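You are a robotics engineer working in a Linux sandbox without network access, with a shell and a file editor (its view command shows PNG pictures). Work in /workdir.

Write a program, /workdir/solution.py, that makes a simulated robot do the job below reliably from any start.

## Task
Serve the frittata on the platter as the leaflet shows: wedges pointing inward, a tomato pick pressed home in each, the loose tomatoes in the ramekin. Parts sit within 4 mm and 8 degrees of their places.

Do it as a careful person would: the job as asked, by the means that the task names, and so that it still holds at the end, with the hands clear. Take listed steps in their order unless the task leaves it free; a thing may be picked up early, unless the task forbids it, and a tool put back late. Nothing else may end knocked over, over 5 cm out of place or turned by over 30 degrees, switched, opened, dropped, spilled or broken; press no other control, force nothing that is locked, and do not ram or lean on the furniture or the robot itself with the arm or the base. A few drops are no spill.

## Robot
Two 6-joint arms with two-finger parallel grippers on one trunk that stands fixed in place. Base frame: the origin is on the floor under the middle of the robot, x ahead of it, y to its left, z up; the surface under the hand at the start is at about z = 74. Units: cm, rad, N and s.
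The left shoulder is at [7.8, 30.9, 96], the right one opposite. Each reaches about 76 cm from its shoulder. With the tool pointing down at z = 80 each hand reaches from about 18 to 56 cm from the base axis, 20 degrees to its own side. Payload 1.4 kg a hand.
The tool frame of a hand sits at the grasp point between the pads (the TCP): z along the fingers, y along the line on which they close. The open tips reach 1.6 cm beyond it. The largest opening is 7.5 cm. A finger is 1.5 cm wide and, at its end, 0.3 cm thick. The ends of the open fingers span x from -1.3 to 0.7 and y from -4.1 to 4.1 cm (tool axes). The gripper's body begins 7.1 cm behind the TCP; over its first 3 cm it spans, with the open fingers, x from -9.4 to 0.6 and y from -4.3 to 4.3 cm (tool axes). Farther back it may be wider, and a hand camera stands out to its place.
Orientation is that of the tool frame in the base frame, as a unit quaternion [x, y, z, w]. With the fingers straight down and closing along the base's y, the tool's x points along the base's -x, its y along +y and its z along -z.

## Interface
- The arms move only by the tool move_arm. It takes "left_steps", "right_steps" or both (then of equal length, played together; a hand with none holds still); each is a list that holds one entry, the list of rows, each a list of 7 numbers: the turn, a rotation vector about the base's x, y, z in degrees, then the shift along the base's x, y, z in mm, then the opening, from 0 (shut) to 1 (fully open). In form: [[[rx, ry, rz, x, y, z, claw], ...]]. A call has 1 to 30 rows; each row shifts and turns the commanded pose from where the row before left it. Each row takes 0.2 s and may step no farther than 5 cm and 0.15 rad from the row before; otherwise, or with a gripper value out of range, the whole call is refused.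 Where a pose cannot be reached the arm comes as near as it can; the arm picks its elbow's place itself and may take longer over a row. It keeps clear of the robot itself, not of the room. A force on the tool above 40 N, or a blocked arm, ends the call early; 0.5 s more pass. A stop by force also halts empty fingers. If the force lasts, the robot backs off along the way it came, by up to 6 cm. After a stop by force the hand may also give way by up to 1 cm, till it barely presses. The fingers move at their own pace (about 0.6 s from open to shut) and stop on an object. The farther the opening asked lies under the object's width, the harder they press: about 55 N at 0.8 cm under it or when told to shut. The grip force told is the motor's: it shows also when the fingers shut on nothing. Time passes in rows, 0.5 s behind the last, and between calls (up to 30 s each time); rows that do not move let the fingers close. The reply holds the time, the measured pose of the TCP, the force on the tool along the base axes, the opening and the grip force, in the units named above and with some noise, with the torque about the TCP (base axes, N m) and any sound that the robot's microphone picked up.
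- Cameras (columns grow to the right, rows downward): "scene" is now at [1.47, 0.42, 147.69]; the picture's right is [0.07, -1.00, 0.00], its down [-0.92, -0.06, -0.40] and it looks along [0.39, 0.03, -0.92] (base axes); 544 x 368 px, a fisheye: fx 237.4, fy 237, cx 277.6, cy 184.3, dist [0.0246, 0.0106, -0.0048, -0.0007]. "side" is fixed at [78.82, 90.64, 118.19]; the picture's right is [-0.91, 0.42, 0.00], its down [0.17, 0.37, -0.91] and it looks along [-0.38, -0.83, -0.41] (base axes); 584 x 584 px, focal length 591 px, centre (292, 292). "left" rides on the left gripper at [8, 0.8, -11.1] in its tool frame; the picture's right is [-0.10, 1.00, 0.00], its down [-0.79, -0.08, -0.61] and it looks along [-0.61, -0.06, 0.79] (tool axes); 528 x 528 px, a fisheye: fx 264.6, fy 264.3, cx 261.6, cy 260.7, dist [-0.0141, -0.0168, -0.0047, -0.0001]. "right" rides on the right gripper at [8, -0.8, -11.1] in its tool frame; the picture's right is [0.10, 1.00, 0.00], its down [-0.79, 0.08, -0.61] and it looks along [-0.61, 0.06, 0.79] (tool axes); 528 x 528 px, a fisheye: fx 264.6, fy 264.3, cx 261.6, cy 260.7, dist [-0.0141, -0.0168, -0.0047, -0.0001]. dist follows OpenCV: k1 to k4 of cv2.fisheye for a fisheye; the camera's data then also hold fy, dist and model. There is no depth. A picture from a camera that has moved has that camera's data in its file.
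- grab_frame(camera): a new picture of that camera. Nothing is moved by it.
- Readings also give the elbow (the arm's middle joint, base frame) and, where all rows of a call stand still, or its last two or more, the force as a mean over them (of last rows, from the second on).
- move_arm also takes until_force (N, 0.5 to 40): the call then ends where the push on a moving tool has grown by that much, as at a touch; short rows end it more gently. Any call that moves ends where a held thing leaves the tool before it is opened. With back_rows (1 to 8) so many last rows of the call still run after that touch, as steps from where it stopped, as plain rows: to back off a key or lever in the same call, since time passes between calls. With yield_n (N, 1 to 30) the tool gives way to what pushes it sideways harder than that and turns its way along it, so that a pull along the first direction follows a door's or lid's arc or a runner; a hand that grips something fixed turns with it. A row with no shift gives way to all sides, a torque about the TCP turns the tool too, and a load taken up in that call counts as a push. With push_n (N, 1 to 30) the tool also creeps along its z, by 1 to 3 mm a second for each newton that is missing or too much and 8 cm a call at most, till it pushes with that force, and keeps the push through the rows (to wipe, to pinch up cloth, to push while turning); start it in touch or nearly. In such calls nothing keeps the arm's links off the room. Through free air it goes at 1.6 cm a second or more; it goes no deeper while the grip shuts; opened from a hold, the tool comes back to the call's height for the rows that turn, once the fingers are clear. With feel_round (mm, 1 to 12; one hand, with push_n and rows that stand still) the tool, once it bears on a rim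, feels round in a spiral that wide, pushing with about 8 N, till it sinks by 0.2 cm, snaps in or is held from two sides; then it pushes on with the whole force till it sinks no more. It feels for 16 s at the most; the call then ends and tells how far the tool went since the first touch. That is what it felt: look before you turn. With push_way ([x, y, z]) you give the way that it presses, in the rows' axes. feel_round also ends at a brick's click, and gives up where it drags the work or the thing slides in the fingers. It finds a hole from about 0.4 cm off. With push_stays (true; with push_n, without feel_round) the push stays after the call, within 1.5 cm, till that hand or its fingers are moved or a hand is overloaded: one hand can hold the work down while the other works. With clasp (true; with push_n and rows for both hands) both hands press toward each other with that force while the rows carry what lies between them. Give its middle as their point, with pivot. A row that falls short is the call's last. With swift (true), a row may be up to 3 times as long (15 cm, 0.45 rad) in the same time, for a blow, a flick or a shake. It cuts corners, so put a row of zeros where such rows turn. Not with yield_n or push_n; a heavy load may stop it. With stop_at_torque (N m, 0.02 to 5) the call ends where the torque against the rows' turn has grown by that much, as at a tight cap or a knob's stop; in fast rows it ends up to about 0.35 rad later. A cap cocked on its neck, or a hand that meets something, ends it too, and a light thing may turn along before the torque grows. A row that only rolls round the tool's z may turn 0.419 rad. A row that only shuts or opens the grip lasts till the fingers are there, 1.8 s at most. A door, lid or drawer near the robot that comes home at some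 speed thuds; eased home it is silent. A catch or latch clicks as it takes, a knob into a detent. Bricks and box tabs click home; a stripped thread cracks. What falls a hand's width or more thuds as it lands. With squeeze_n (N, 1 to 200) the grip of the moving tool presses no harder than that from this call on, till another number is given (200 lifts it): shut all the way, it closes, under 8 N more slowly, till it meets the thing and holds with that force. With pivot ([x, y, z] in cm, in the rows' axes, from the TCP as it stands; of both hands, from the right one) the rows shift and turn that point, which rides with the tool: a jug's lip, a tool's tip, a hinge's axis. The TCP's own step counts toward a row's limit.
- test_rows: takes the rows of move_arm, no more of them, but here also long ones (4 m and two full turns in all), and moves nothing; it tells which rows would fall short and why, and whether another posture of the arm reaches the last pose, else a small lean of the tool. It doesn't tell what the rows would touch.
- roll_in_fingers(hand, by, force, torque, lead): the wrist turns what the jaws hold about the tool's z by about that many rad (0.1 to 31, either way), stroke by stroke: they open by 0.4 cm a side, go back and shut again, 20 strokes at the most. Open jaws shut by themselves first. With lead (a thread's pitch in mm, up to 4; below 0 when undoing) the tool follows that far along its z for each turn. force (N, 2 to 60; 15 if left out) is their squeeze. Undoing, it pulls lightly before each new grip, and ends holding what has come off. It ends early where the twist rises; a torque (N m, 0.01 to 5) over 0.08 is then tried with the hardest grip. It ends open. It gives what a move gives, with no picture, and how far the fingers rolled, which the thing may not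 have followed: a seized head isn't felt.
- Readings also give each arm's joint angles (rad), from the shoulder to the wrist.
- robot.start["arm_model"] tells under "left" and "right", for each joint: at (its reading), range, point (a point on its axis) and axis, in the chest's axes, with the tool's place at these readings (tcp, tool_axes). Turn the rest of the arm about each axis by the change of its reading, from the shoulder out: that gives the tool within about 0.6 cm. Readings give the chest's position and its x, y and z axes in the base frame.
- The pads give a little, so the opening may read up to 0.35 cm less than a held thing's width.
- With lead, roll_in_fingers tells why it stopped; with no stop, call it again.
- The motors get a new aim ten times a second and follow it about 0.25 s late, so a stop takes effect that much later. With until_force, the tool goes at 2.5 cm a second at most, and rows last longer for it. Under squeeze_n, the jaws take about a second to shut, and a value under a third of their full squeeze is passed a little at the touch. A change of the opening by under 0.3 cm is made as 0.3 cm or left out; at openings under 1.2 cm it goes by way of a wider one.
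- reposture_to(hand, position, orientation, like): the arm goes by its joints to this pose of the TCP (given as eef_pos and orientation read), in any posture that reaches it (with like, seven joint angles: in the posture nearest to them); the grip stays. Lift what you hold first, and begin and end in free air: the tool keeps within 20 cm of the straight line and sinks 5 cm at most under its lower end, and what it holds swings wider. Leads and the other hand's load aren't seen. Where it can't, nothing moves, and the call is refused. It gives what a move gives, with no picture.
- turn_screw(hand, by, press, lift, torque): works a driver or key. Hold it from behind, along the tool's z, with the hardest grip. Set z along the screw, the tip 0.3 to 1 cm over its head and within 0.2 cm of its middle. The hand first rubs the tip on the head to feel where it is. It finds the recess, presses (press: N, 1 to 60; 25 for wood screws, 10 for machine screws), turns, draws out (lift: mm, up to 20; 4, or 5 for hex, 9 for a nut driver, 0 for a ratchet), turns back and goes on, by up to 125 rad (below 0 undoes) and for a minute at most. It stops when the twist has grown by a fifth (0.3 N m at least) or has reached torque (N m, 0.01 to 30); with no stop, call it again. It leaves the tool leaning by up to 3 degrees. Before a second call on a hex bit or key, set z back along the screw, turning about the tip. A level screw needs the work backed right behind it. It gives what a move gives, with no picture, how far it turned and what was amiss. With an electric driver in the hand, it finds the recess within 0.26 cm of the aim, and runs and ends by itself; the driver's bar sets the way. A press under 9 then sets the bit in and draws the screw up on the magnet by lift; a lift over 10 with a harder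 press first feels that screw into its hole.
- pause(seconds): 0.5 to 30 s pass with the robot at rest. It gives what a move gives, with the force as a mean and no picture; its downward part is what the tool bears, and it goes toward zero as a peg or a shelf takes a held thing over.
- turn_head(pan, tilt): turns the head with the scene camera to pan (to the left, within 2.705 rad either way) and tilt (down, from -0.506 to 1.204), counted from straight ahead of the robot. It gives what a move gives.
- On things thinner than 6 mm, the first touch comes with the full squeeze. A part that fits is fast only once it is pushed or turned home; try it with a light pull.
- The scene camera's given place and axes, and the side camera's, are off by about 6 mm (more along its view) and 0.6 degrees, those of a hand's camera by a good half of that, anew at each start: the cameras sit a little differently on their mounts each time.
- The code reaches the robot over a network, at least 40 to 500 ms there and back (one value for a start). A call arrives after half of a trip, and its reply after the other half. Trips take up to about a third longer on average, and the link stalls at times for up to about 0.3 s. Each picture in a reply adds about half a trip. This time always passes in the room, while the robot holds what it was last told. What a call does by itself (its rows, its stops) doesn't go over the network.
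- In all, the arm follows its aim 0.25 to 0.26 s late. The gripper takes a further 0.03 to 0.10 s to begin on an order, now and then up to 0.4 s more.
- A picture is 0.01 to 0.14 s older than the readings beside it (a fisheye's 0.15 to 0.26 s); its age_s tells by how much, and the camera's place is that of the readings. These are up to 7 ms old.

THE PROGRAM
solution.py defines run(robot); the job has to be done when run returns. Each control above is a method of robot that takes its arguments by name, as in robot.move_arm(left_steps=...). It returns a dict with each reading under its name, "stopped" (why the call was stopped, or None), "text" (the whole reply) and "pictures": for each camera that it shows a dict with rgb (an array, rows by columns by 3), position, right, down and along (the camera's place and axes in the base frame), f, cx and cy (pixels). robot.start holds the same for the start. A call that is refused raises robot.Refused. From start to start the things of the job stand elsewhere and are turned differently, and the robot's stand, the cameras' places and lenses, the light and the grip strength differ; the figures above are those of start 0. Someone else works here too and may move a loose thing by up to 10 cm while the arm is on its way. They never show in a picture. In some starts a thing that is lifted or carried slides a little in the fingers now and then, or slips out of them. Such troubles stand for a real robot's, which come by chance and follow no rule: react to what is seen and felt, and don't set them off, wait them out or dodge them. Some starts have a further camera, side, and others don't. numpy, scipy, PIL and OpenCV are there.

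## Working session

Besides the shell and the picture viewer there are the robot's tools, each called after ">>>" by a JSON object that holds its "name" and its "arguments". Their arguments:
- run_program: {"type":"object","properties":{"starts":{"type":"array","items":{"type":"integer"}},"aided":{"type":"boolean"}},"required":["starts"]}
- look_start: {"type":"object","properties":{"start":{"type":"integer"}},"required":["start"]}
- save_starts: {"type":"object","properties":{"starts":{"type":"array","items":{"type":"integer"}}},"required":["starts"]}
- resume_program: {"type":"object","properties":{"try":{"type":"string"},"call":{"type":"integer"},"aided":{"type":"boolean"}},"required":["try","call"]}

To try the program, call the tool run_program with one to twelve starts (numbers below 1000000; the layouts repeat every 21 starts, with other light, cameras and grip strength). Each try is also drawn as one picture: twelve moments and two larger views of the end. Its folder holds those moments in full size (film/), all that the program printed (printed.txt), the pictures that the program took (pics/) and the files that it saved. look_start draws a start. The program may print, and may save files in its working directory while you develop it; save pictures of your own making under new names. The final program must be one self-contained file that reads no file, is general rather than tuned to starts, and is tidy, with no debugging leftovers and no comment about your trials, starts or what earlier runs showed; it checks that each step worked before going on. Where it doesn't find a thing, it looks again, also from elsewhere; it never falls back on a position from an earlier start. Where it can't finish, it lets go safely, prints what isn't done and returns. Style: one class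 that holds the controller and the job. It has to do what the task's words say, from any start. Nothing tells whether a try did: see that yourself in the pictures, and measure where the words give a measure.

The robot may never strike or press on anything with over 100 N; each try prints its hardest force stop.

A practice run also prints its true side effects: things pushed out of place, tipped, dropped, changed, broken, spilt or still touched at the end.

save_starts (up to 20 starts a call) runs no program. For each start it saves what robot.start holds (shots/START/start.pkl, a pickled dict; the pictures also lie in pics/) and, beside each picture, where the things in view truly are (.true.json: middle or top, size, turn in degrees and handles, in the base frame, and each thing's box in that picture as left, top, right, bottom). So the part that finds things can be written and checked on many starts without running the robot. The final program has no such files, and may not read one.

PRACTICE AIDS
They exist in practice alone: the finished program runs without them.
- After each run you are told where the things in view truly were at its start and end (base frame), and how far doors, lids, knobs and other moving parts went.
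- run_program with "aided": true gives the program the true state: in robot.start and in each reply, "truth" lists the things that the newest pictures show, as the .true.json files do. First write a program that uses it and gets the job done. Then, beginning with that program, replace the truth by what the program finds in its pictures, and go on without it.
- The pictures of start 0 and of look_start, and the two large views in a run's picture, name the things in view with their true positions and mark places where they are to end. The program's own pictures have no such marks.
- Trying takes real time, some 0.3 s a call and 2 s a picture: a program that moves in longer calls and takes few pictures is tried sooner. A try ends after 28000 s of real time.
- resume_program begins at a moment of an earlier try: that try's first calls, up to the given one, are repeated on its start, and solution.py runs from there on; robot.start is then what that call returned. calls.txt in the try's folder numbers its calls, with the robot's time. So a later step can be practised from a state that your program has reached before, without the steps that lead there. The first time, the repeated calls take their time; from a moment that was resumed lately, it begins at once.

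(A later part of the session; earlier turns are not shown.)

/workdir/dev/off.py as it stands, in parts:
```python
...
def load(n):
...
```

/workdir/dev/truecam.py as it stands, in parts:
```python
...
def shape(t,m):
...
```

View /workdir/start0/pics/000_scene.png

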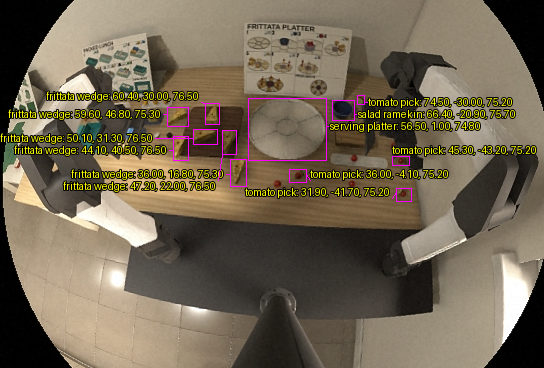

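View /workdir/start0/pics/000_side.png

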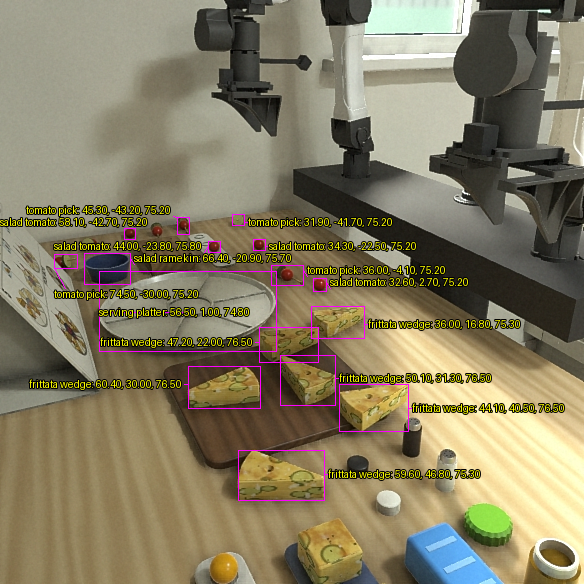

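```bash
cd /workdir; cat dev/b2.py; cat dev/wrap_survey.py; cat sh.py; cat dev/g1.py; cat dev/off.py
```

```text
from vis1 import *
import time
H=('left','right')
def grasp_R(z,x):
    z=unit(z); x=unit(np.asarray(x,float)-z*np.dot(x,z)); return np.c_[x,np.cross(z,x),z]
def pol(az,el=0):
    a,e=np.radians([az,el]); return np.array([np.cos(a)*np.cos(e),np.sin(a)*np.cos(e),np.sin(e)])
class B:
    def __init__(s,robot,M=None):
        s.r=robot; s.last=dict(robot.start); d0=pickle.load(open('/workdir/shots/0/start.pkl','rb'))
        s.k={h:Kin(d0,h) for h in H}; s.M=M or pickle.load(open('/workdir/dev/M0.pkl','rb'))
        s.cmd={h:s.pose(h) for h in H}; s.claw={h:1. for h in H}; s.log=[]; s.pics=[]
        s.fx={h:np.r_[np.array([[.5,6,0,0],[-2,9,-.4,2.4],[-3,11,0,1.5],[0,17,0,3],[0,17,0,0],[0,14,0,0.]]).ravel(),np.zeros(6)] for h in H}; s.fP={h:np.diag(np.r_[[2,3,.3,.4]*6,[2]*3,[6]*3])**2 for h in H}; s.dir={h:np.zeros(6) for h in H}; s.truth=robot.start.get('truth')
    def pose(s,h): return T4(Rot.from_quat(s.last[h+'_orientation']).as_matrix(),s.last[h+'_eef_pos'])
    def ik(s,h,T): return s.k[h].ik(T[:3,:3],T[:3,3])
    def q(s,h): return s.ik(h,s.pose(h))[0]
    def qc(s,h): return s.ik(h,s.cmd[h])[0]
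    def err(s,h,q):
        x=s.M[h][1]; return x[:6]+x[12:18]*gtorque(s.k[h],q)+x[18:24]*s.dir[h]
    def true(s,h):
        q=s.q(h); return s.k[h].fk(q+s.err(h,q))
    def solve(s,h,T):
        qt,m,l=s.ik(h,T); q=qt
        if m<.05 or l<0: print('UNREACH',h,T[:3,3],m,l)
        for _ in range(3): q=qt-s.err(h,q)
        return q
    def send(s,h,qs,claw=None,still=0,**kw):
        if claw is not None: s.claw[h]=claw
        C=s.cmd[h]; rows=[]; k=s.k[h]; prev=s.qc(h)
        for q in qs:
            q=np.clip(q,k.lo+.005,k.hi-.005); q[2]=max(q[2],.06); n=1
            while True:
                Ts=[k.fk(prev+(q-prev)*i/n) for i in range(n+1)]
                if all(np.linalg.norm(a[:3,3]-b[:3,3])<4.5 and np.linalg.norm(logR(a[:3,:3]@b[:3,:3].T))<.145 for a,b in zip(Ts,Ts[1:])): break
                n+=1
            for T in Ts[1:]:
                rows.append([float(x) for x in [*np.degrees(logR(T[:3,:3]@C[:3,:3].T)),*(10*(T[:3,3]-C[:3,3])),s.claw[h]]]); C=T
            prev=q
        rows+=[[0.]*6+[float(s.claw[h])]]*still
        while rows:
            s.last=s.r.move_arm(**{h+'_steps':[rows[:30]]},**kw); rows=rows[30:]
            for ln in s.last['text'].split('\n'):
                if not ln.startswith(('clock','left_','right_','chest','head pan','left joints allow','right joints allow','stops so far')): print('  TEXT',s.last['clock'],ln[:400])
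            if s.last['stopped']: print('STOP',s.last['stopped'],'|',s.last['text'][:300]); C=s.pose(h); break
            if 'out of reach' in s.last['text']: raise RuntimeError('short')
        s.cmd[h]=C
        if s.last.get('truth'): s.truth=s.last['truth']
    def jac(s,h,q,local=(0,0,0)):
        k=s.k[h]; T=k.fk(q); U=[k.fk(q+d) for d in np.eye(6)*1e-4]
        return np.array([np.r_[(tf(u,local)-tf(T,local))/100,logR(T[:3,:3].T@u[:3,:3])] for u in U]).T*1e4
    def phi(s,h,q,d):
        t=gtorque(s.k[h],q); A=np.zeros((6,30))
        for j in range(6): A[j,4*j:4*j+4]=1,d[j],t[j],d[j]*abs(t[j])
        J=s.jac(h,q); A[:,24:]=np.linalg.solve(J.T@J+1e-5*np.eye(6),J.T); return A
    def follow(s,h,qs,still=1,touch=False,**kw):
        q=q0=s.q(h); lag=s.qc(h)-q; out=[]; d=np.zeros(6); keep=lag-s.phi(h,q,d)@s.fx[h]/1e3
        for w in qs:
            e=w-q; mv=np.abs(e)>.001; d=np.where(mv,np.sign(e),d); lag=s.phi(h,w,d)@s.fx[h]/1e3+np.where(d!=0,0,keep); q=np.where(mv,w,q); out.append(q+lag)
        s.send(h,out,still=still,**kw); q1=s.q(h); L=(s.qc(h)-q1)*1e3
        s.dir[h]=np.where(d!=0,d,s.dir[h]); s.log.append(dict(h=h,q0=q0,qt=q,q=q1,qc=s.qc(h),d=d,n=len(qs),F=s.last[h+'_ft_force'],touch=touch,e=s.k[h].fk(q1)[:3,3]-s.k[h].fk(q)[:3,3]))
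        if not s.last['stopped'] and not touch and d.any():
            A=s.phi(h,q1,d)[d!=0]; P=s.fP[h]; P[24:,24:]+=np.diag([.02]*3+[.3]*3); r=L[d!=0]-A@s.fx[h]; S=A@P@A.T+6*np.eye(len(A))
            if r@np.linalg.solve(S,r)>60: print('resync',h,r); P[24:,24:]+=np.diag([20]*3+[50]*3)**2; S=A@P@A.T+6*np.eye(len(A))
            K=P@A.T@np.linalg.inv(S); s.fx[h]+=K@r; P-=K@A@P
    def press(s,h,force,local,n=4,**kw):
        dq=s.jac(h,s.q(h),local)[:3].T@force/[80,80,80,10,10,10]; q=s.qc(h); s.send(h,[q+dq*(i+1)/n for i in range(n)],still=2,**kw)
    def ease(s,n):
        t=np.arange(1,n+1)/n; return 1-(1-t)**2*(1+2*t)
    def jmove(s,h,T,**kw):
        q0=s.q(h); q=s.solve(h,T); n=int(4+np.abs(q-q0).max()/.08); s.follow(h,[q0+(q-q0)*x for x in s.ease(n)],**kw)
    def line(s,h,T,step=2.,**kw):
        C=s.true(h); d=T[:3,3]-C[:3,3]; w=logR(T[:3,:3]@C[:3,:3].T); n=int(3+max(np.linalg.norm(d)/step,np.linalg.norm(w)/.08))
        s.follow(h,[s.solve(h,T4(rv(w*x)@C[:3,:3],C[:3,3]+d*x)) for x in s.ease(n)],**kw)
    def see(s,h): return view(s.grab(h),s.M)
    def settle(s,h,T,tol=.15,n=2):
        es=[]
        for i in range(n+1):
            e=s.true(h)[:3,3]-T[:3,3]; es.append(round(float(np.linalg.norm(e)),2))
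            if es[-1]<tol or i==n: break
            s.line(h,T)
        return es
    def grip(s,h,claw,force=None,still=1):
        s.send(h,[],claw=claw,still=still,**({} if force is None else dict(squeeze_n=force))); return s.last[h+'_finger_gap'],s.last[h+'_gripper_force']
    def grab(s,c):
        r=s.r.grab_frame(camera=c)
        d=dict(cam=c,pic=r['pictures'][c],truth=r.get('truth'),read={k:v for k,v in s.last.items() if k not in('pictures','truth','text','arm_model')})
        if c in s.cmd: d['qc']=s.qc(c); d['q']=s.q(c); d['T']=s.true(c)
        if r.get('truth'): s.truth=r['truth']
        s.pics.append(d); return d
    def thing(s,name,near):
        t=min([t for t in s.truth if name in t['name']],key=lambda t:np.linalg.norm(np.array(t['centre'])-near)); return np.array(t['centre']),t['yaw'],t['tilt']
    def save(s): pickle.dump(dict(log=s.log,pics=s.pics,start=dict(s.r.start)),open('log.pkl','wb'))
def up(T,d): return T4(T[:3,:3],T[:3,3]+(np.array([0,0,d]) if np.isscalar(d) else d))
def at(R,p,local=(.3,0,1.6)): return T4(R,np.array(p,float)-R@local)


import pickle, copy
def run(robot):
    s = FrittataServer(robot); log = []
    def shot(arm):
        r = robot.grab_frame(camera=arm.name); p = r["pictures"][arm.name]
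        log.append(dict(truth=r.get("truth"), hand=arm.name, pic=p, arms=copy.deepcopy([vars(a) for a in s.arms])))
    try:
        for arm in s.arms: s.swing(arm, joint_angles(arm, HOME[arm.name]))
        for arm in s.arms[::-1]:
            es = []
            for spec in SURVEY[arm.name]:
                T = pose(tool_rotation(*deg(spec[3:])), spec[:3]); s.swing(arm, joint_angles(arm, T)); shot(arm)
                es.append(round(float(norm(pos(true_pose(arm)) - pos(T))), 1))
            s.swing(arm, joint_angles(arm, HOME[arm.name])); print(es)
    finally:
        pickle.dump(dict(log=log, start={k: v for k, v in robot.start.items()}, arms=[vars(a) for a in s.arms]), open('log.pkl', 'wb'))
import sys,glob,cv2,numpy as np
from tl import sheet
run=sorted(glob.glob('runs/%s*'%sys.argv[1]))[-1]; fs=[f for f in sorted(glob.glob(run+'/pics/*.png')) if '/000_' not in f]
a=sys.argv[2:]; o=dict(x.split('=') for x in a)
if 'cam' in o: fs=[f for f in fs if o['cam'] in f.split('/')[-1]]
if 'i' in o: fs=[fs[i] for i in eval('list(%s)'%o['i']) if i<len(fs)]
ims=[]
for f in fs:
    im=cv2.imread(f)
    if 'side' in f and 'sc' in o: x0,y0,x1,y1=eval(o['sc']); im=im[y0:y1,x0:x1]
    elif 'c' in o and 'side' not in f and 'scene' not in f: x0,y0,x1,y1=eval(o['c']); im=im[y0:y1,x0:x1]
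    ims.append((255*(im/255.)**float(o.get('g',.75))).astype(np.uint8))
sheet(ims,int(o.get('n',4)),'v/a.png',w=int(o.get('w',400)),labels=[f.split('/')[-1][:-4] for f in fs]); print(len(fs))
from off import *
def world(n):
    arms,views,things,T=pickle.load(open(f'/workdir/dev/w{n}.pkl','rb')); H=np.load(f'/workdir/dev/h{n}.npy')[-len(MAP):]
    return arms,Record(field=distance_field(H),things=things)
def ybt(R,arm,p):
    M=R@DOWNWARD; y=M[:,1]; bank=np.arcsin(y[2]); yaw=heading(y)-np.pi/2; m=(about(2,yaw)@about(0,bank)).T@M
    return np.round(np.degrees([wrap(yaw-heading(p-arm.base)),bank,np.arctan2(m[2,0],m[0,0])])).astype(int).tolist()
if __name__=='__main__':
  for n in map(int,sys.argv[1:]):
    arms,scene=world(n); out=[];t0=time.time()
    for t in scene.things:
        if t.kind in FIXTURES: continue
        arm=arms[0 if t.kind=='wedge' else 1]; G=grasps(t); q=joint_angles(arm,G.tools)
        i,c=cheapest(G.costs+strain(arm,q),lambda k:crowding(clearance(scene,arm,q[k],G.gaps[k])))
        if c>2.5:
            rad=pos(t.pose)-arm.base; ax=-t.pose[:3,0 if t.kind=='wedge' else 2]
            out.append('%s(%.0f,%.0f) r%.1f tip%.0f c%.1f %s'%(t.kind[:3],*pos(t.pose)[:2],norm(rad[:2]),np.degrees(wrap(heading(ax)-heading(rad))),c,'' if i is None else '%s room %.2f'%(ybt(rot(G.tools[i]),arm,pos(t.pose)),clearance(scene,arm,q[i:i+1],G.gaps[i:i+1])[0])))
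    print(n,'%.0fs'%(time.time()-t0),' | '.join(out),flush=True)
import sys,glob,pickle,json,time,copy; sys.path.insert(0,'/workdir'); sys.path.insert(0,'/workdir/dev')
from lib import *
from tl import sheet
np.set_printoptions(precision=2,suppress=True,linewidth=200)
def load(n):
    f=sorted(glob.glob(f'/workdir/runs/01[2-5]_start{n}/log.pkl'))[-1]; D=pickle.load(open(f,'rb'))
    arms=[read_arm(D['start'],h) for h in HANDS]; views=[]; truth=[]
    for d in D['log']:
        for a,st in zip(arms,d['arms']): vars(a).update({k:st[k] for k in('seat','reading','way','gap')})
        i=HANDS.index(d['hand']); views.append(make_view(d['pic'],arms[i],arms[1-i])); truth+=d.get('truth') or []
    for f in glob.glob(f'/workdir/shots/{n}/pics/*.true.json'): truth+=json.load(open(f))['things']
    T=[]
    for t in truth:
        if not any(norm(np.array(t['centre'])-u['centre'])<1 and t['name']==u['name'] for u in T): T.append(t)
    return D,arms,views,T
def gam(rgb): return (255*(np.clip(rgb[...,::-1],0,255)/255.)**.75).astype(np.uint8)
def ortho(views,z=0,res=.15,med=True,box=(16,90,-64,70)):
    P=np.stack(np.meshgrid(np.arange(box[1],box[0],-res),np.arange(box[3],box[2],-res),[TABLE+z],indexing='ij'),-1)[:,:,0]; S=0;W=1e-9
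    for v in views:
        px,seen=in_sight(v,P); d=P-pos(v.eye); w=(seen*(-d[...,2]/norm(d)**3*1e3)**2)[...,None]; S=S+w*sample(v.rgb,px); W=W+w
    return gam(S/W)
def draw(v,things=(),sight=(),k=2,mask=True):
    im=cv2.resize(gam(v.rgb),None,fx=k,fy=k,interpolation=cv2.INTER_CUBIC)
    if mask:
        m=cv2.resize((v.depth<1e3).astype(np.uint8),im.shape[1::-1],interpolation=0); im[cv2.morphologyEx(m,cv2.MORPH_GRADIENT,np.ones((2,2)))>0]=(255,0,255)
    for part,T in parts_of(things):
        P,_=outline(part,apply(inverse(T),pos(v.eye))); cv2.polylines(im,[np.int32((project(v,apply(T,P)).clip(-2000,2000)*k-.5)*16)],True,(255,255,0),1,cv2.LINE_AA,4)
    for *_,s in sight:
        if s.view is v:
            for g,st,e in zip(s.pixels,s.strength,misses(s)[0]): cv2.circle(im,tuple(np.int32((g*k-.5)*16)),20,(0,255,0) if st>.08 and abs(e)<1.2 else (0,0,255),-1,cv2.LINE_AA,4)
    return im

def topview(views,things,z=1.9,res=.12,box=(16,86,-60,56)):
    im=ortho(views,z,res,box=box)
    for t in things:
        for part in SHAPES[t.kind]:
            P=apply(t.pose,part.points); uv=np.c_[(box[3]-P[:,1]),(box[1]-P[:,0])]/res; cv2.polylines(im,[cv2.convexHull(np.int32(uv*16))],True,(255,255,0) if t.pose[2,2]>.98 or t.kind!='wedge' else (0,0,255),1,cv2.LINE_AA,4)
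        cv2.putText(im,'%.2f'%t.match,(int((box[3]-t.pose[1,3])/res)+8,int((box[1]-t.pose[0,3])/res)-8),0,.4,(255,0,0),1,cv2.LINE_AA)
    return im
```

```bash
cd /workdir; ls runs; ls v; cat tl.py; cat dev/p4.py; cat dev/p5.py | head -30
```

```text
002_start1
003_start0
004_start0
005_start0
005_start2
006_start0
007_start0
008_start0
008_start2
009_start0
010_start0
011_start0
012_start0
012_start4
013_start1
013_start10
013_start2
013_start3
013_start5
013_start6
013_start7
013_start8
013_start9
014_start11
014_start12
014_start13
014_start14
014_start15
014_start16
014_start17
014_start18
014_start19
a.png
b.png
c.png
top0.png
top1.png
top10.png
top11.png
top12.png
top13.png
top14.png
top15.png
top16.png
top17.png
top18.png
top19.png
top2.png
top3.png
top4.png
top5.png
top6.png
top7.png
top8.png
top9.png
import sys,cv2,numpy as np
def crop(f,x0,y0,x1,y1,s,out):
    im=cv2.imread(f)[y0:y1,x0:x1]
    cv2.imwrite(out,cv2.resize(im,None,fx=s,fy=s,interpolation=cv2.INTER_CUBIC))
def sheet(fs,cols,out,w=None,labels=None):
    ims=[cv2.imread(f) if isinstance(f,str) else f for f in fs]
    if w: ims=[cv2.resize(i,(w,int(i.shape[0]*w/i.shape[1])),interpolation=cv2.INTER_AREA if w<i.shape[1] else cv2.INTER_CUBIC) for i in ims]
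    H=max(i.shape[0] for i in ims);W=max(i.shape[1] for i in ims)
    rows=(len(ims)+cols-1)//cols
    S=np.zeros((rows*H,cols*W,3),np.uint8)
    for k,i in enumerate(ims):
        r,c=divmod(k,cols);S[r*H:r*H+i.shape[0],c*W:c*W+i.shape[1]]=i
        if labels: cv2.putText(S,str(labels[k]),(c*W+4,r*H+16),0,0.55,(0,255,0),2)
    cv2.imwrite(out,S)
from off import *
def perceive(n):
    D,arms,views,T=load(n); t=time.time()
    for a in arms: a.table=table_colour([v for v in views if v.arm is a])
    pl=make_thing('platter',candidates(views,'platter')[0][0]); adjust(views,[pl],(6,4,2.5,1.5),reach=30,arms=arms)
    things=[pl]+find_things(views,[pl])
    for rep in range(2):
        S=adjust(views,[t for t in things if t.kind not in FIXTURES[1:]],(2,1.2,1) if rep==0 else (1,),[t for t in things if t.kind in FIXTURES[1:]],arms=arms)
        for th in things: let_rest(th)
    adjust(views,[t for t in things if t.kind in FIXTURES[1:]],(3,2,1.2),[t for t in things if t.kind not in FIXTURES[1:]],reach=6)
    if len(things)<21: k=len(things); things+=find_things(views,things); print('   again',k)
    return D,arms,views,T,things,S,time.time()-t
def report(n,arms,T,things,dt):
    pr=[];miss=[]
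    for t in T:
        k=t['name'].split()[-1]; c=np.array(t['centre'])-UP*{'platter':.8,'ramekin':1.7}.get(k,0); m=[th for th in things if th.kind==k and norm(pos(th.pose)-c)<2.5]
        if m: pr.append((t,c,min(m,key=lambda th:norm(pos(th.pose)-c))))
        else: miss.append((k,t['centre']))
    A=np.array([pos(th.pose) for *_,th in pr]); B=np.array([c for _,c,_ in pr]); a,b=A-A.mean(0),B-B.mean(0); ang=np.arctan2((a[:,0]*b[:,1]-a[:,1]*b[:,0]).sum(),(a[:,:2]*b[:,:2]).sum()); e=a@about(2,ang).T-b; e[:,2]=A[:,2]-B[:,2]
    yw=[np.degrees(wrap(heading(th.pose[:3,0])+ang-deg(t['yaw']))) for t,_,th in pr if th.kind=='wedge']
    print(n,'%.0fs'%dt,len(things),'truth',len(T),'off',(A-B).mean(0),'ang %.1f scale %.3f'%(np.degrees(ang),np.sqrt((a**2).sum()/(b**2).sum())),'max',np.abs(e).max(0),'yaw %.1f'%np.abs(yw).max(),'minmatch',{k[:3]:round(float(min([t.match for t in things if t.kind==k],default=0)),2) for k in COUNTS},miss or '')
if __name__=='__main__':
  for n in map(int,sys.argv[1:]):
    D,arms,views,T,things,S,dt=perceive(n); report(n,arms,T,things,dt)
    cv2.imwrite(f'/workdir/v/top{n}.png',topview(views,things))
    for v in views: del v.colour
    pickle.dump((arms,views,things,T),open(f'/workdir/dev/w{n}.pkl','wb'))
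from off import *
def reload(n):
    arms,views,things,T=pickle.load(open(f'/workdir/dev/w{n}.pkl','rb'))
    for v in views:
        red, green, blue = cv2.split(np.log(cv2.GaussianBlur(v.rgb.astype(np.float32), (0, 0), 0.7) + 4)); v.colour=cv2.merge([(red + green) / 2 - blue, red - green, (red + green + blue) / 3])
    return arms,views,things,T
def stat(tag,arms,views,S):
    e=np.concatenate([misses(s)[0][s.strength>.1] for *_,s in S]); sl=np.array([v.slack for v in views])
    print(tag,'med %.3f'%np.median(abs(e)),'slack',np.sqrt((sl**2).mean(0))*1e3,'chi',((sl/JOINT_SLACK)**2).sum().round(0),[(((a.flaws-FLAW_MEAN)/FLAW_SPREAD)**2).sum().round(0) for a in arms])
    for a in arms: print('    ',np.round(a.flaws*np.r_[[1e3]*21,[10]*6],1).tolist())
if __name__=='__main__':
  for n in (4,10,2):
    arms,views,things,T=reload(n); use=[t for t in things if t.kind in('platter','tomato','pick','ramekin') or t.kind=='wedge' and t.match>.75]; oth=[t for t in things if not any(t is u for u in use)]
    for r in range(2): S=adjust(views,use,(1,1),oth,arms=arms)
    print(n,pos(things[0].pose)); stat('free',arms,views,S)
    for t in T:
        k=t['name'].split()[-1]; c=np.array(t['centre'])-UP*{'platter':.8,'ramekin':1.7}.get(k,0); m=[th for th in use if th.kind==k and norm(pos(th.pose)-c)<3.6]
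        if m: th=min(m,key=lambda th:norm(pos(th.pose)-c)); th.anchor=pose(rot(th.pose),c); th.hold[3:,3:]=np.eye(3)/.002**2
    from lib import *
    S=adjust(views,use,(1.5,1,1,1),oth,arms=arms); stat('true',arms,views,S)
```

```bash
cd /workdir; python -c "
import numpy as np,cv2
for n in (1,2):
    a=np.load(f'dev/leaf{n}.npy'); print(a.shape,a.dtype)
a=np.load('dev/leaf2.npy')
if a.ndim==3:
    a=np.clip(a,0,255).astype('uint8'); cv2.imwrite('v/a.png',cv2.resize(a,(900,int(900*a.shape[0]/a.shape[1]))))
"; ls runs/011_start0; cat runs/011_start0/printed.txt | head -50
```

```text
(800, 800, 3) uint8
(800, 800, 3) uint8
calls.txt
film
film.png
log.pkl
pics
printed.txt
solution.py
[36.01 -3.86 75.16] 0.7586206896551724
settle [0.26]
grip (2.35, 2.1)
held [0.24 0.02 0.6 ] [96.6 -2.9] 0.46808510638297873
(array([-0.94,  0.6 ,  2.12, -0.7 ,  0.12, -1.51]), np.float64(26.29751272479692), np.float64(0.5454869795247563)) [ 0.72  0.69 -0.  ] [-0.7  -0.69 -0.17] -0.9033221609365149
(array([40.7, -6.3, 84.2]), -129.0, 19) 2.35
(2.18, 16.5)
held [0.14 0.06 0.82] [32.8  5.7] 0.7045454545454546 44 [41.19 -6.02 83.94]
(array([40.7, -6.3, 84.2]), -129.0, 17)
[36.16 16.98 75.26] 0.8666666666666667
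[0.35, 0.34, 0.24]
in [ 0.1   0.34 -1.61] [-0.7, -0.7, 5.3] (array([37.2, 17. , 78.7]), -116.0, 9) (array([36.3, 17. , 75.3]), 4.0, 0) 2.18
6 [ 0.12  0.39 -1.87] [1.0, 3.2, 11.2] (array([37.3, 17.1, 78.5]), -116.0, 8) (array([36.3, 17. , 75.3]), 4.0, 0) 2.18
12 [ 0.1   0.35 -2.14] [0.4, 1.2, 14.9] (array([37.4, 17.1, 78.4]), -116.0, 6) (array([36.3, 17. , 75.3]), 4.0, 0) 2.18
  TEXT 73.9 heard: snap
  TEXT 73.9 stopped in row 6 (right hand): the arm was blocked; the commanded pose is now the measured one
STOP stopped in row 6 (right hand): the arm was blocked; the commanded pose is now the measured one | clock: 73.9
left_eef_pos: [28.11, 42.1, 92.54]
left_orientation: [-0.245, 0.969, -0.001, -0.01]
left_ft_force: [-1.1, 0.9, 0.1]
left_mean force: [0.92, 0.02, -2.83]
left_wrist_torque: [0.02, 0.0, 0.0]
left_finger_gap: 0.0
left_gripper_force: 34.8
left_joint angles: [-0.499, 0.133, 0.0, 1.906, 1.122,
18 [ 0.42  0.57 -2.05] [0.1, -0.6, 3.2] (array([37.6, 17.1, 78.3]), -116.0, 1) (array([36.3, 17. , 75.3]), 3.0, 0) 2.18
24 [ 0.42  0.5  -2.16] [-2.9, -3.5, 6.7] (array([37.6, 17.1, 78.3]), -116.0, 1) (array([36.3, 17. , 75.3]), 3.0, 0) 2.18
30 [ 0.21  0.4  -2.32] [-1.3, -2.8, 12.3] (array([37.6, 17.1, 78.3]), -116.0, 1) (array([36.3, 17. , 75.3]), 3.0, 0) 2.18
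off [3.85 5.46 6.16] [0.0, -0.1, -3.0] (array([40.3, 21.2, 86.1]), -116.0, 13) (array([39.4, 21.7, 83. ]), 2.0, 13) 2.18
pull [-0.27 -1.   -1.49] [-5.9, -10.8, 1.6] (array([37. , 15.8, 78.9]), -117.0, 5) (array([35.5, 15.5, 76. ]), 3.0, 5) 2.18
end [-0.38 -0.57  5.02] [-0.1, -0.4, -4.2] (array([37.4, 16.4, 78.3]), -115.0, 0) (array([36. , 16.3, 75.3]), 4.0, 0) 4.48
resync right [  6.49  -3.95 -25.66   7.6   -0.3  -14.66]
resync left [  6.2   -6.78 -23.16   5.62 -19.51   5.74]
hard (3.7, 45.2)
[(np.float64(5.609288393164739), np.float64(-0.032541189849577545)), (np.float64(6.606564390271956), np.float64(0.8443852510891283))]
UNREACH right [42.49 -1.3  81.32] 4.8190092109274545 -0.032541189849577545
UNREACH right [42.51 -1.33 81.41] 4.788207353223463 -0.0128624897619809
UNREACH right [42.49 -1.3  81.32] 4.8190092109274545 -0.032541189849577545
UNREACH right [42.43 -1.33 81.28] 4.8271880949889905 -0.014054803565846541
UNREACH right [42.49 -1.3  81.32] 4.8190092109274545 -0.032541189849577545
UNREACH right [42.47 -1.33 78.13] 5.352561427909556 -0.006842749596090325
UNREACH right [42.48 -1.31 76.85] 5.540703690826078 -0.02494610303852296
UNREACH right [42.49 -1.3  76.32] 5.609288393164739 -0.032541189849577545
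resync right [ -4.08  -6.18  16.84 -23.56   5.73   4.44]
(0.78, 37.7)
(array([56.5,  1. , 74.8]), -90.0, 0)
UNREACH right [42.5  -1.38 76.32] 5.670886256642753 -0.024390161411871336
UNREACH right [42.55 -1.64 76.32] 5.844335562852663 -0.0009807189268129513
  TEXT 144.7 stopped in row 17 (right hand): the held thing left the tool; the commanded pose is now the measured one
STOP stopped in row 17 (right hand): the held thing left the tool; the commanded pose is now the measured one | clock: 144.7
```

View /workdir/v/a.png

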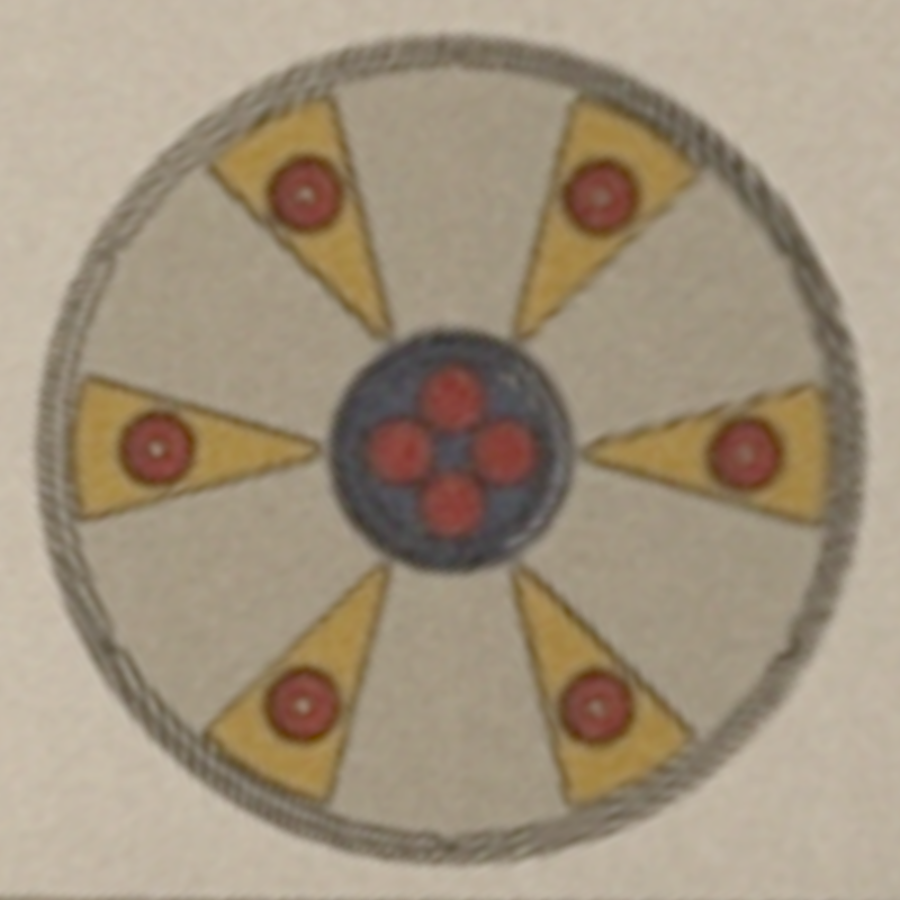

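View /workdir/v/top0.png

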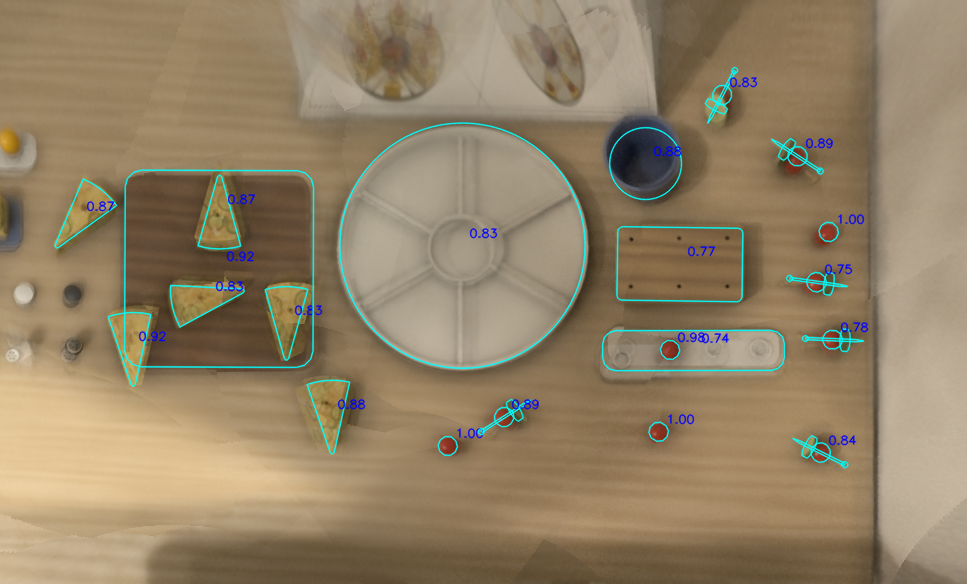

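```bash
cd /workdir; tail -n +1 runs/011_start0/solution.py | head -70; tail -5 runs/011_start0/calls.txt; head -5 runs/011_start0/calls.txt | cut -c1-200
```

```text
import sys; sys.path.insert(0,'/workdir/dev')
from b2 import *
def ang(d): return np.degrees([np.arctan2(d[0],d[2]),np.arcsin(d[1])]).round(1)
def run(robot):
    b=B(robot); L,Rr=H
    try:
        c=np.array([36,-4.1,75.2]); e=pol(122); P=frame(pol(122,-15),c)
        R=grasp_R([0,0,-1],-e); T=at(R,c,(-.1,0,.7))
        b.jmove(Rr,up(T,7),claw=.6); v=b.see(Rr); P,q=fit('pick',P,[v],lambda U:np.r_[(U[2,3]-75.2)/.1,logR(U[:3,:3]@P[:3,:3].T)/.3]); print(P[:3,3],q['good'])
        T=at(R,P[:3,3],(-.1,0,.7)); b.line(Rr,T); print('settle',b.settle(Rr,T,n=0))
        print('grip',b.grip(Rr,0,3)); G=inv(b.true(Rr))@P; b.line(Rr,up(T,6))
        c=np.array([41,-6,84.]); TR=at(ori(44,10),c,(-.1,0,.7)); b.jmove(Rr,TR); TR=b.true(Rr)
        v=b.see(Rr); P,q=fit('pick',TR@G,[v]); G=inv(TR)@P; print('held',G[:3,3],ang(-G[:3,2]),q['good'])
        RL=ori(-46,65,0,-90); print(b.ik(L,at(RL,c)),RL[:,0],TR[:3,0],TR[:3,1]@RL[:,2])
        def peg(deg,rho,out=0): return at(RL,tf(TR,G[:3,3]+rho*np.array([np.sin(np.radians(deg)),0,np.cos(np.radians(deg))]))-RL[:,2]*out,(0.1,0,.8))
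        b.jmove(L,up(peg(135,3.3,6),3),claw=0); b.line(L,peg(135,3.3,3)); b.line(L,peg(135,3.3))
        b.follow(L,[b.solve(L,peg(a,3.1)) for a in np.linspace(135,42,16)]); print(b.thing('pick',c),b.last['right_finger_gap'])
        b.line(L,peg(55,3.3,4)); print(b.grip(Rr,0,20)); vr=b.see(Rr)
        P=frame(-TR[:3,:3]@[.4,0,.87],P[:3,3])
        P1,q=fit('pick',P,[vr],sigs=(8,6,4,3,2,1.2,1)); G=inv(vr.tool)@P1; print('held',G[:3,3],ang(-G[:3,2]),q['good'],q['n'],P1[:3,3])
        print(b.thing('pick',c))
        b.line(L,up(peg(55,3.3,8),5)); b.jmove(L,T4(ori(30,0),[28,42,92]))
        W=T4(rot(2,.052),[36,16.8,75.3]); hole=tf(W,[1.35,0,1.3]); tip=tf(G,[0,0,-3.85])
        def aim(hole,dz):
            R0_=ori(56,30); d=R0_@G[:3,2]; w=np.cross(d,[0,0,1]); R=rv(unit(w)*np.arcsin(np.linalg.norm(w)))@R0_; return at(R,hole+[0,0,dz],tip)
        b.line(Rr,aim(hole,4)); v=b.see(Rr); W1,q=fit('wedge',W,[v],lambda U:np.r_[(U[2,3]-75.3)/.05,U[2,:2]/.01],block=[(p,v.tool@G) for p in SHAPES['pick']]); print(W1[:3,3],q['good'])
        hole=tf(W1,[1.35,0,1.3]); b.line(Rr,aim(hole,.6)); print(b.settle(Rr,aim(hole,.6))); b.grab(Rr)
        def rep(t): b.grab(Rr); print(t,tf(b.true(Rr),tip)-hole,b.last['right_ft_force'],b.thing('pick',hole),b.thing('wedge',hole),b.last['right_finger_gap'])
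        b.line(Rr,aim(hole,-2.1),step=.5,touch=True); rep('in')
        for f in (6,12,18,24,30): b.press(Rr,np.array([0,0,-6.]),tip); rep(f)
        b.grab('side'); b.press(Rr,np.array([0,0,30.]),tip); rep('off')
        b.line(Rr,aim(hole,-.5),touch=True); rep('pull'); b.line(Rr,aim(hole,-2.1),touch=True)
        b.grip(Rr,.6); b.line(Rr,aim(hole,6)); rep('end'); b.grab('side')
        b.jmove(Rr,T4(ori(0,0),[30,-25,92]))
        T=at(grasp_R([0,0,-1],-pol(3)),np.array([45.1,40.5,75.9]))
        b.jmove(L,up(T,6),claw=1); b.settle(L,up(T,6)); b.line(L,T); b.grip(L,0,5); print('hard',b.grip(L,0,200,still=6)); b.grab(L); b.grip(L,1); b.line(L,up(T,6)); b.grab(L)
        b.jmove(L,T4(ori(30,0),[28,42,92]))
        C=np.array([56.5,1,74.]); 
        def rim(a,dz=0): return at(grasp_R([0,0,-1]+.3*pol(a+90),pol(a-90)),C+14.2*pol(a)+[0,0,.7+dz])
        sg=1
        print([b.ik(Rr,rim(a))[1:] for a in (190,250)])
        b.jmove(Rr,rim(190,5),claw=.35); b.settle(Rr,rim(190,5)); b.line(Rr,rim(190)); b.grab(Rr); print(b.grip(Rr,0,40)); b.grab(Rr); print(b.thing('platter',C))
        b.follow(Rr,[b.solve(Rr,rim(190+50*x)) for x in b.ease(20)],touch=True); b.grab(Rr); print(b.thing('platter',C),b.last['right_ft_force'],b.true(Rr)[:3,3]-rim(250)[:3,3])
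        b.grip(Rr,.35); b.line(Rr,rim(250,6)); b.grab(Rr)
        for l in b.log: print(l['h'][0],l['e'].round(1),end=' ')
    finally: b.save()
65 144.7 s move_arm
66 145.1 s grab_frame
67 146.6 s move_arm
68 149.2 s move_arm
69 149.6 s grab_frame
1 5.6 s move_arm
2 6.0 s grab_frame
3 8.6 s move_arm
4 11.2 s move_arm
5 13.5 s move_arm
```

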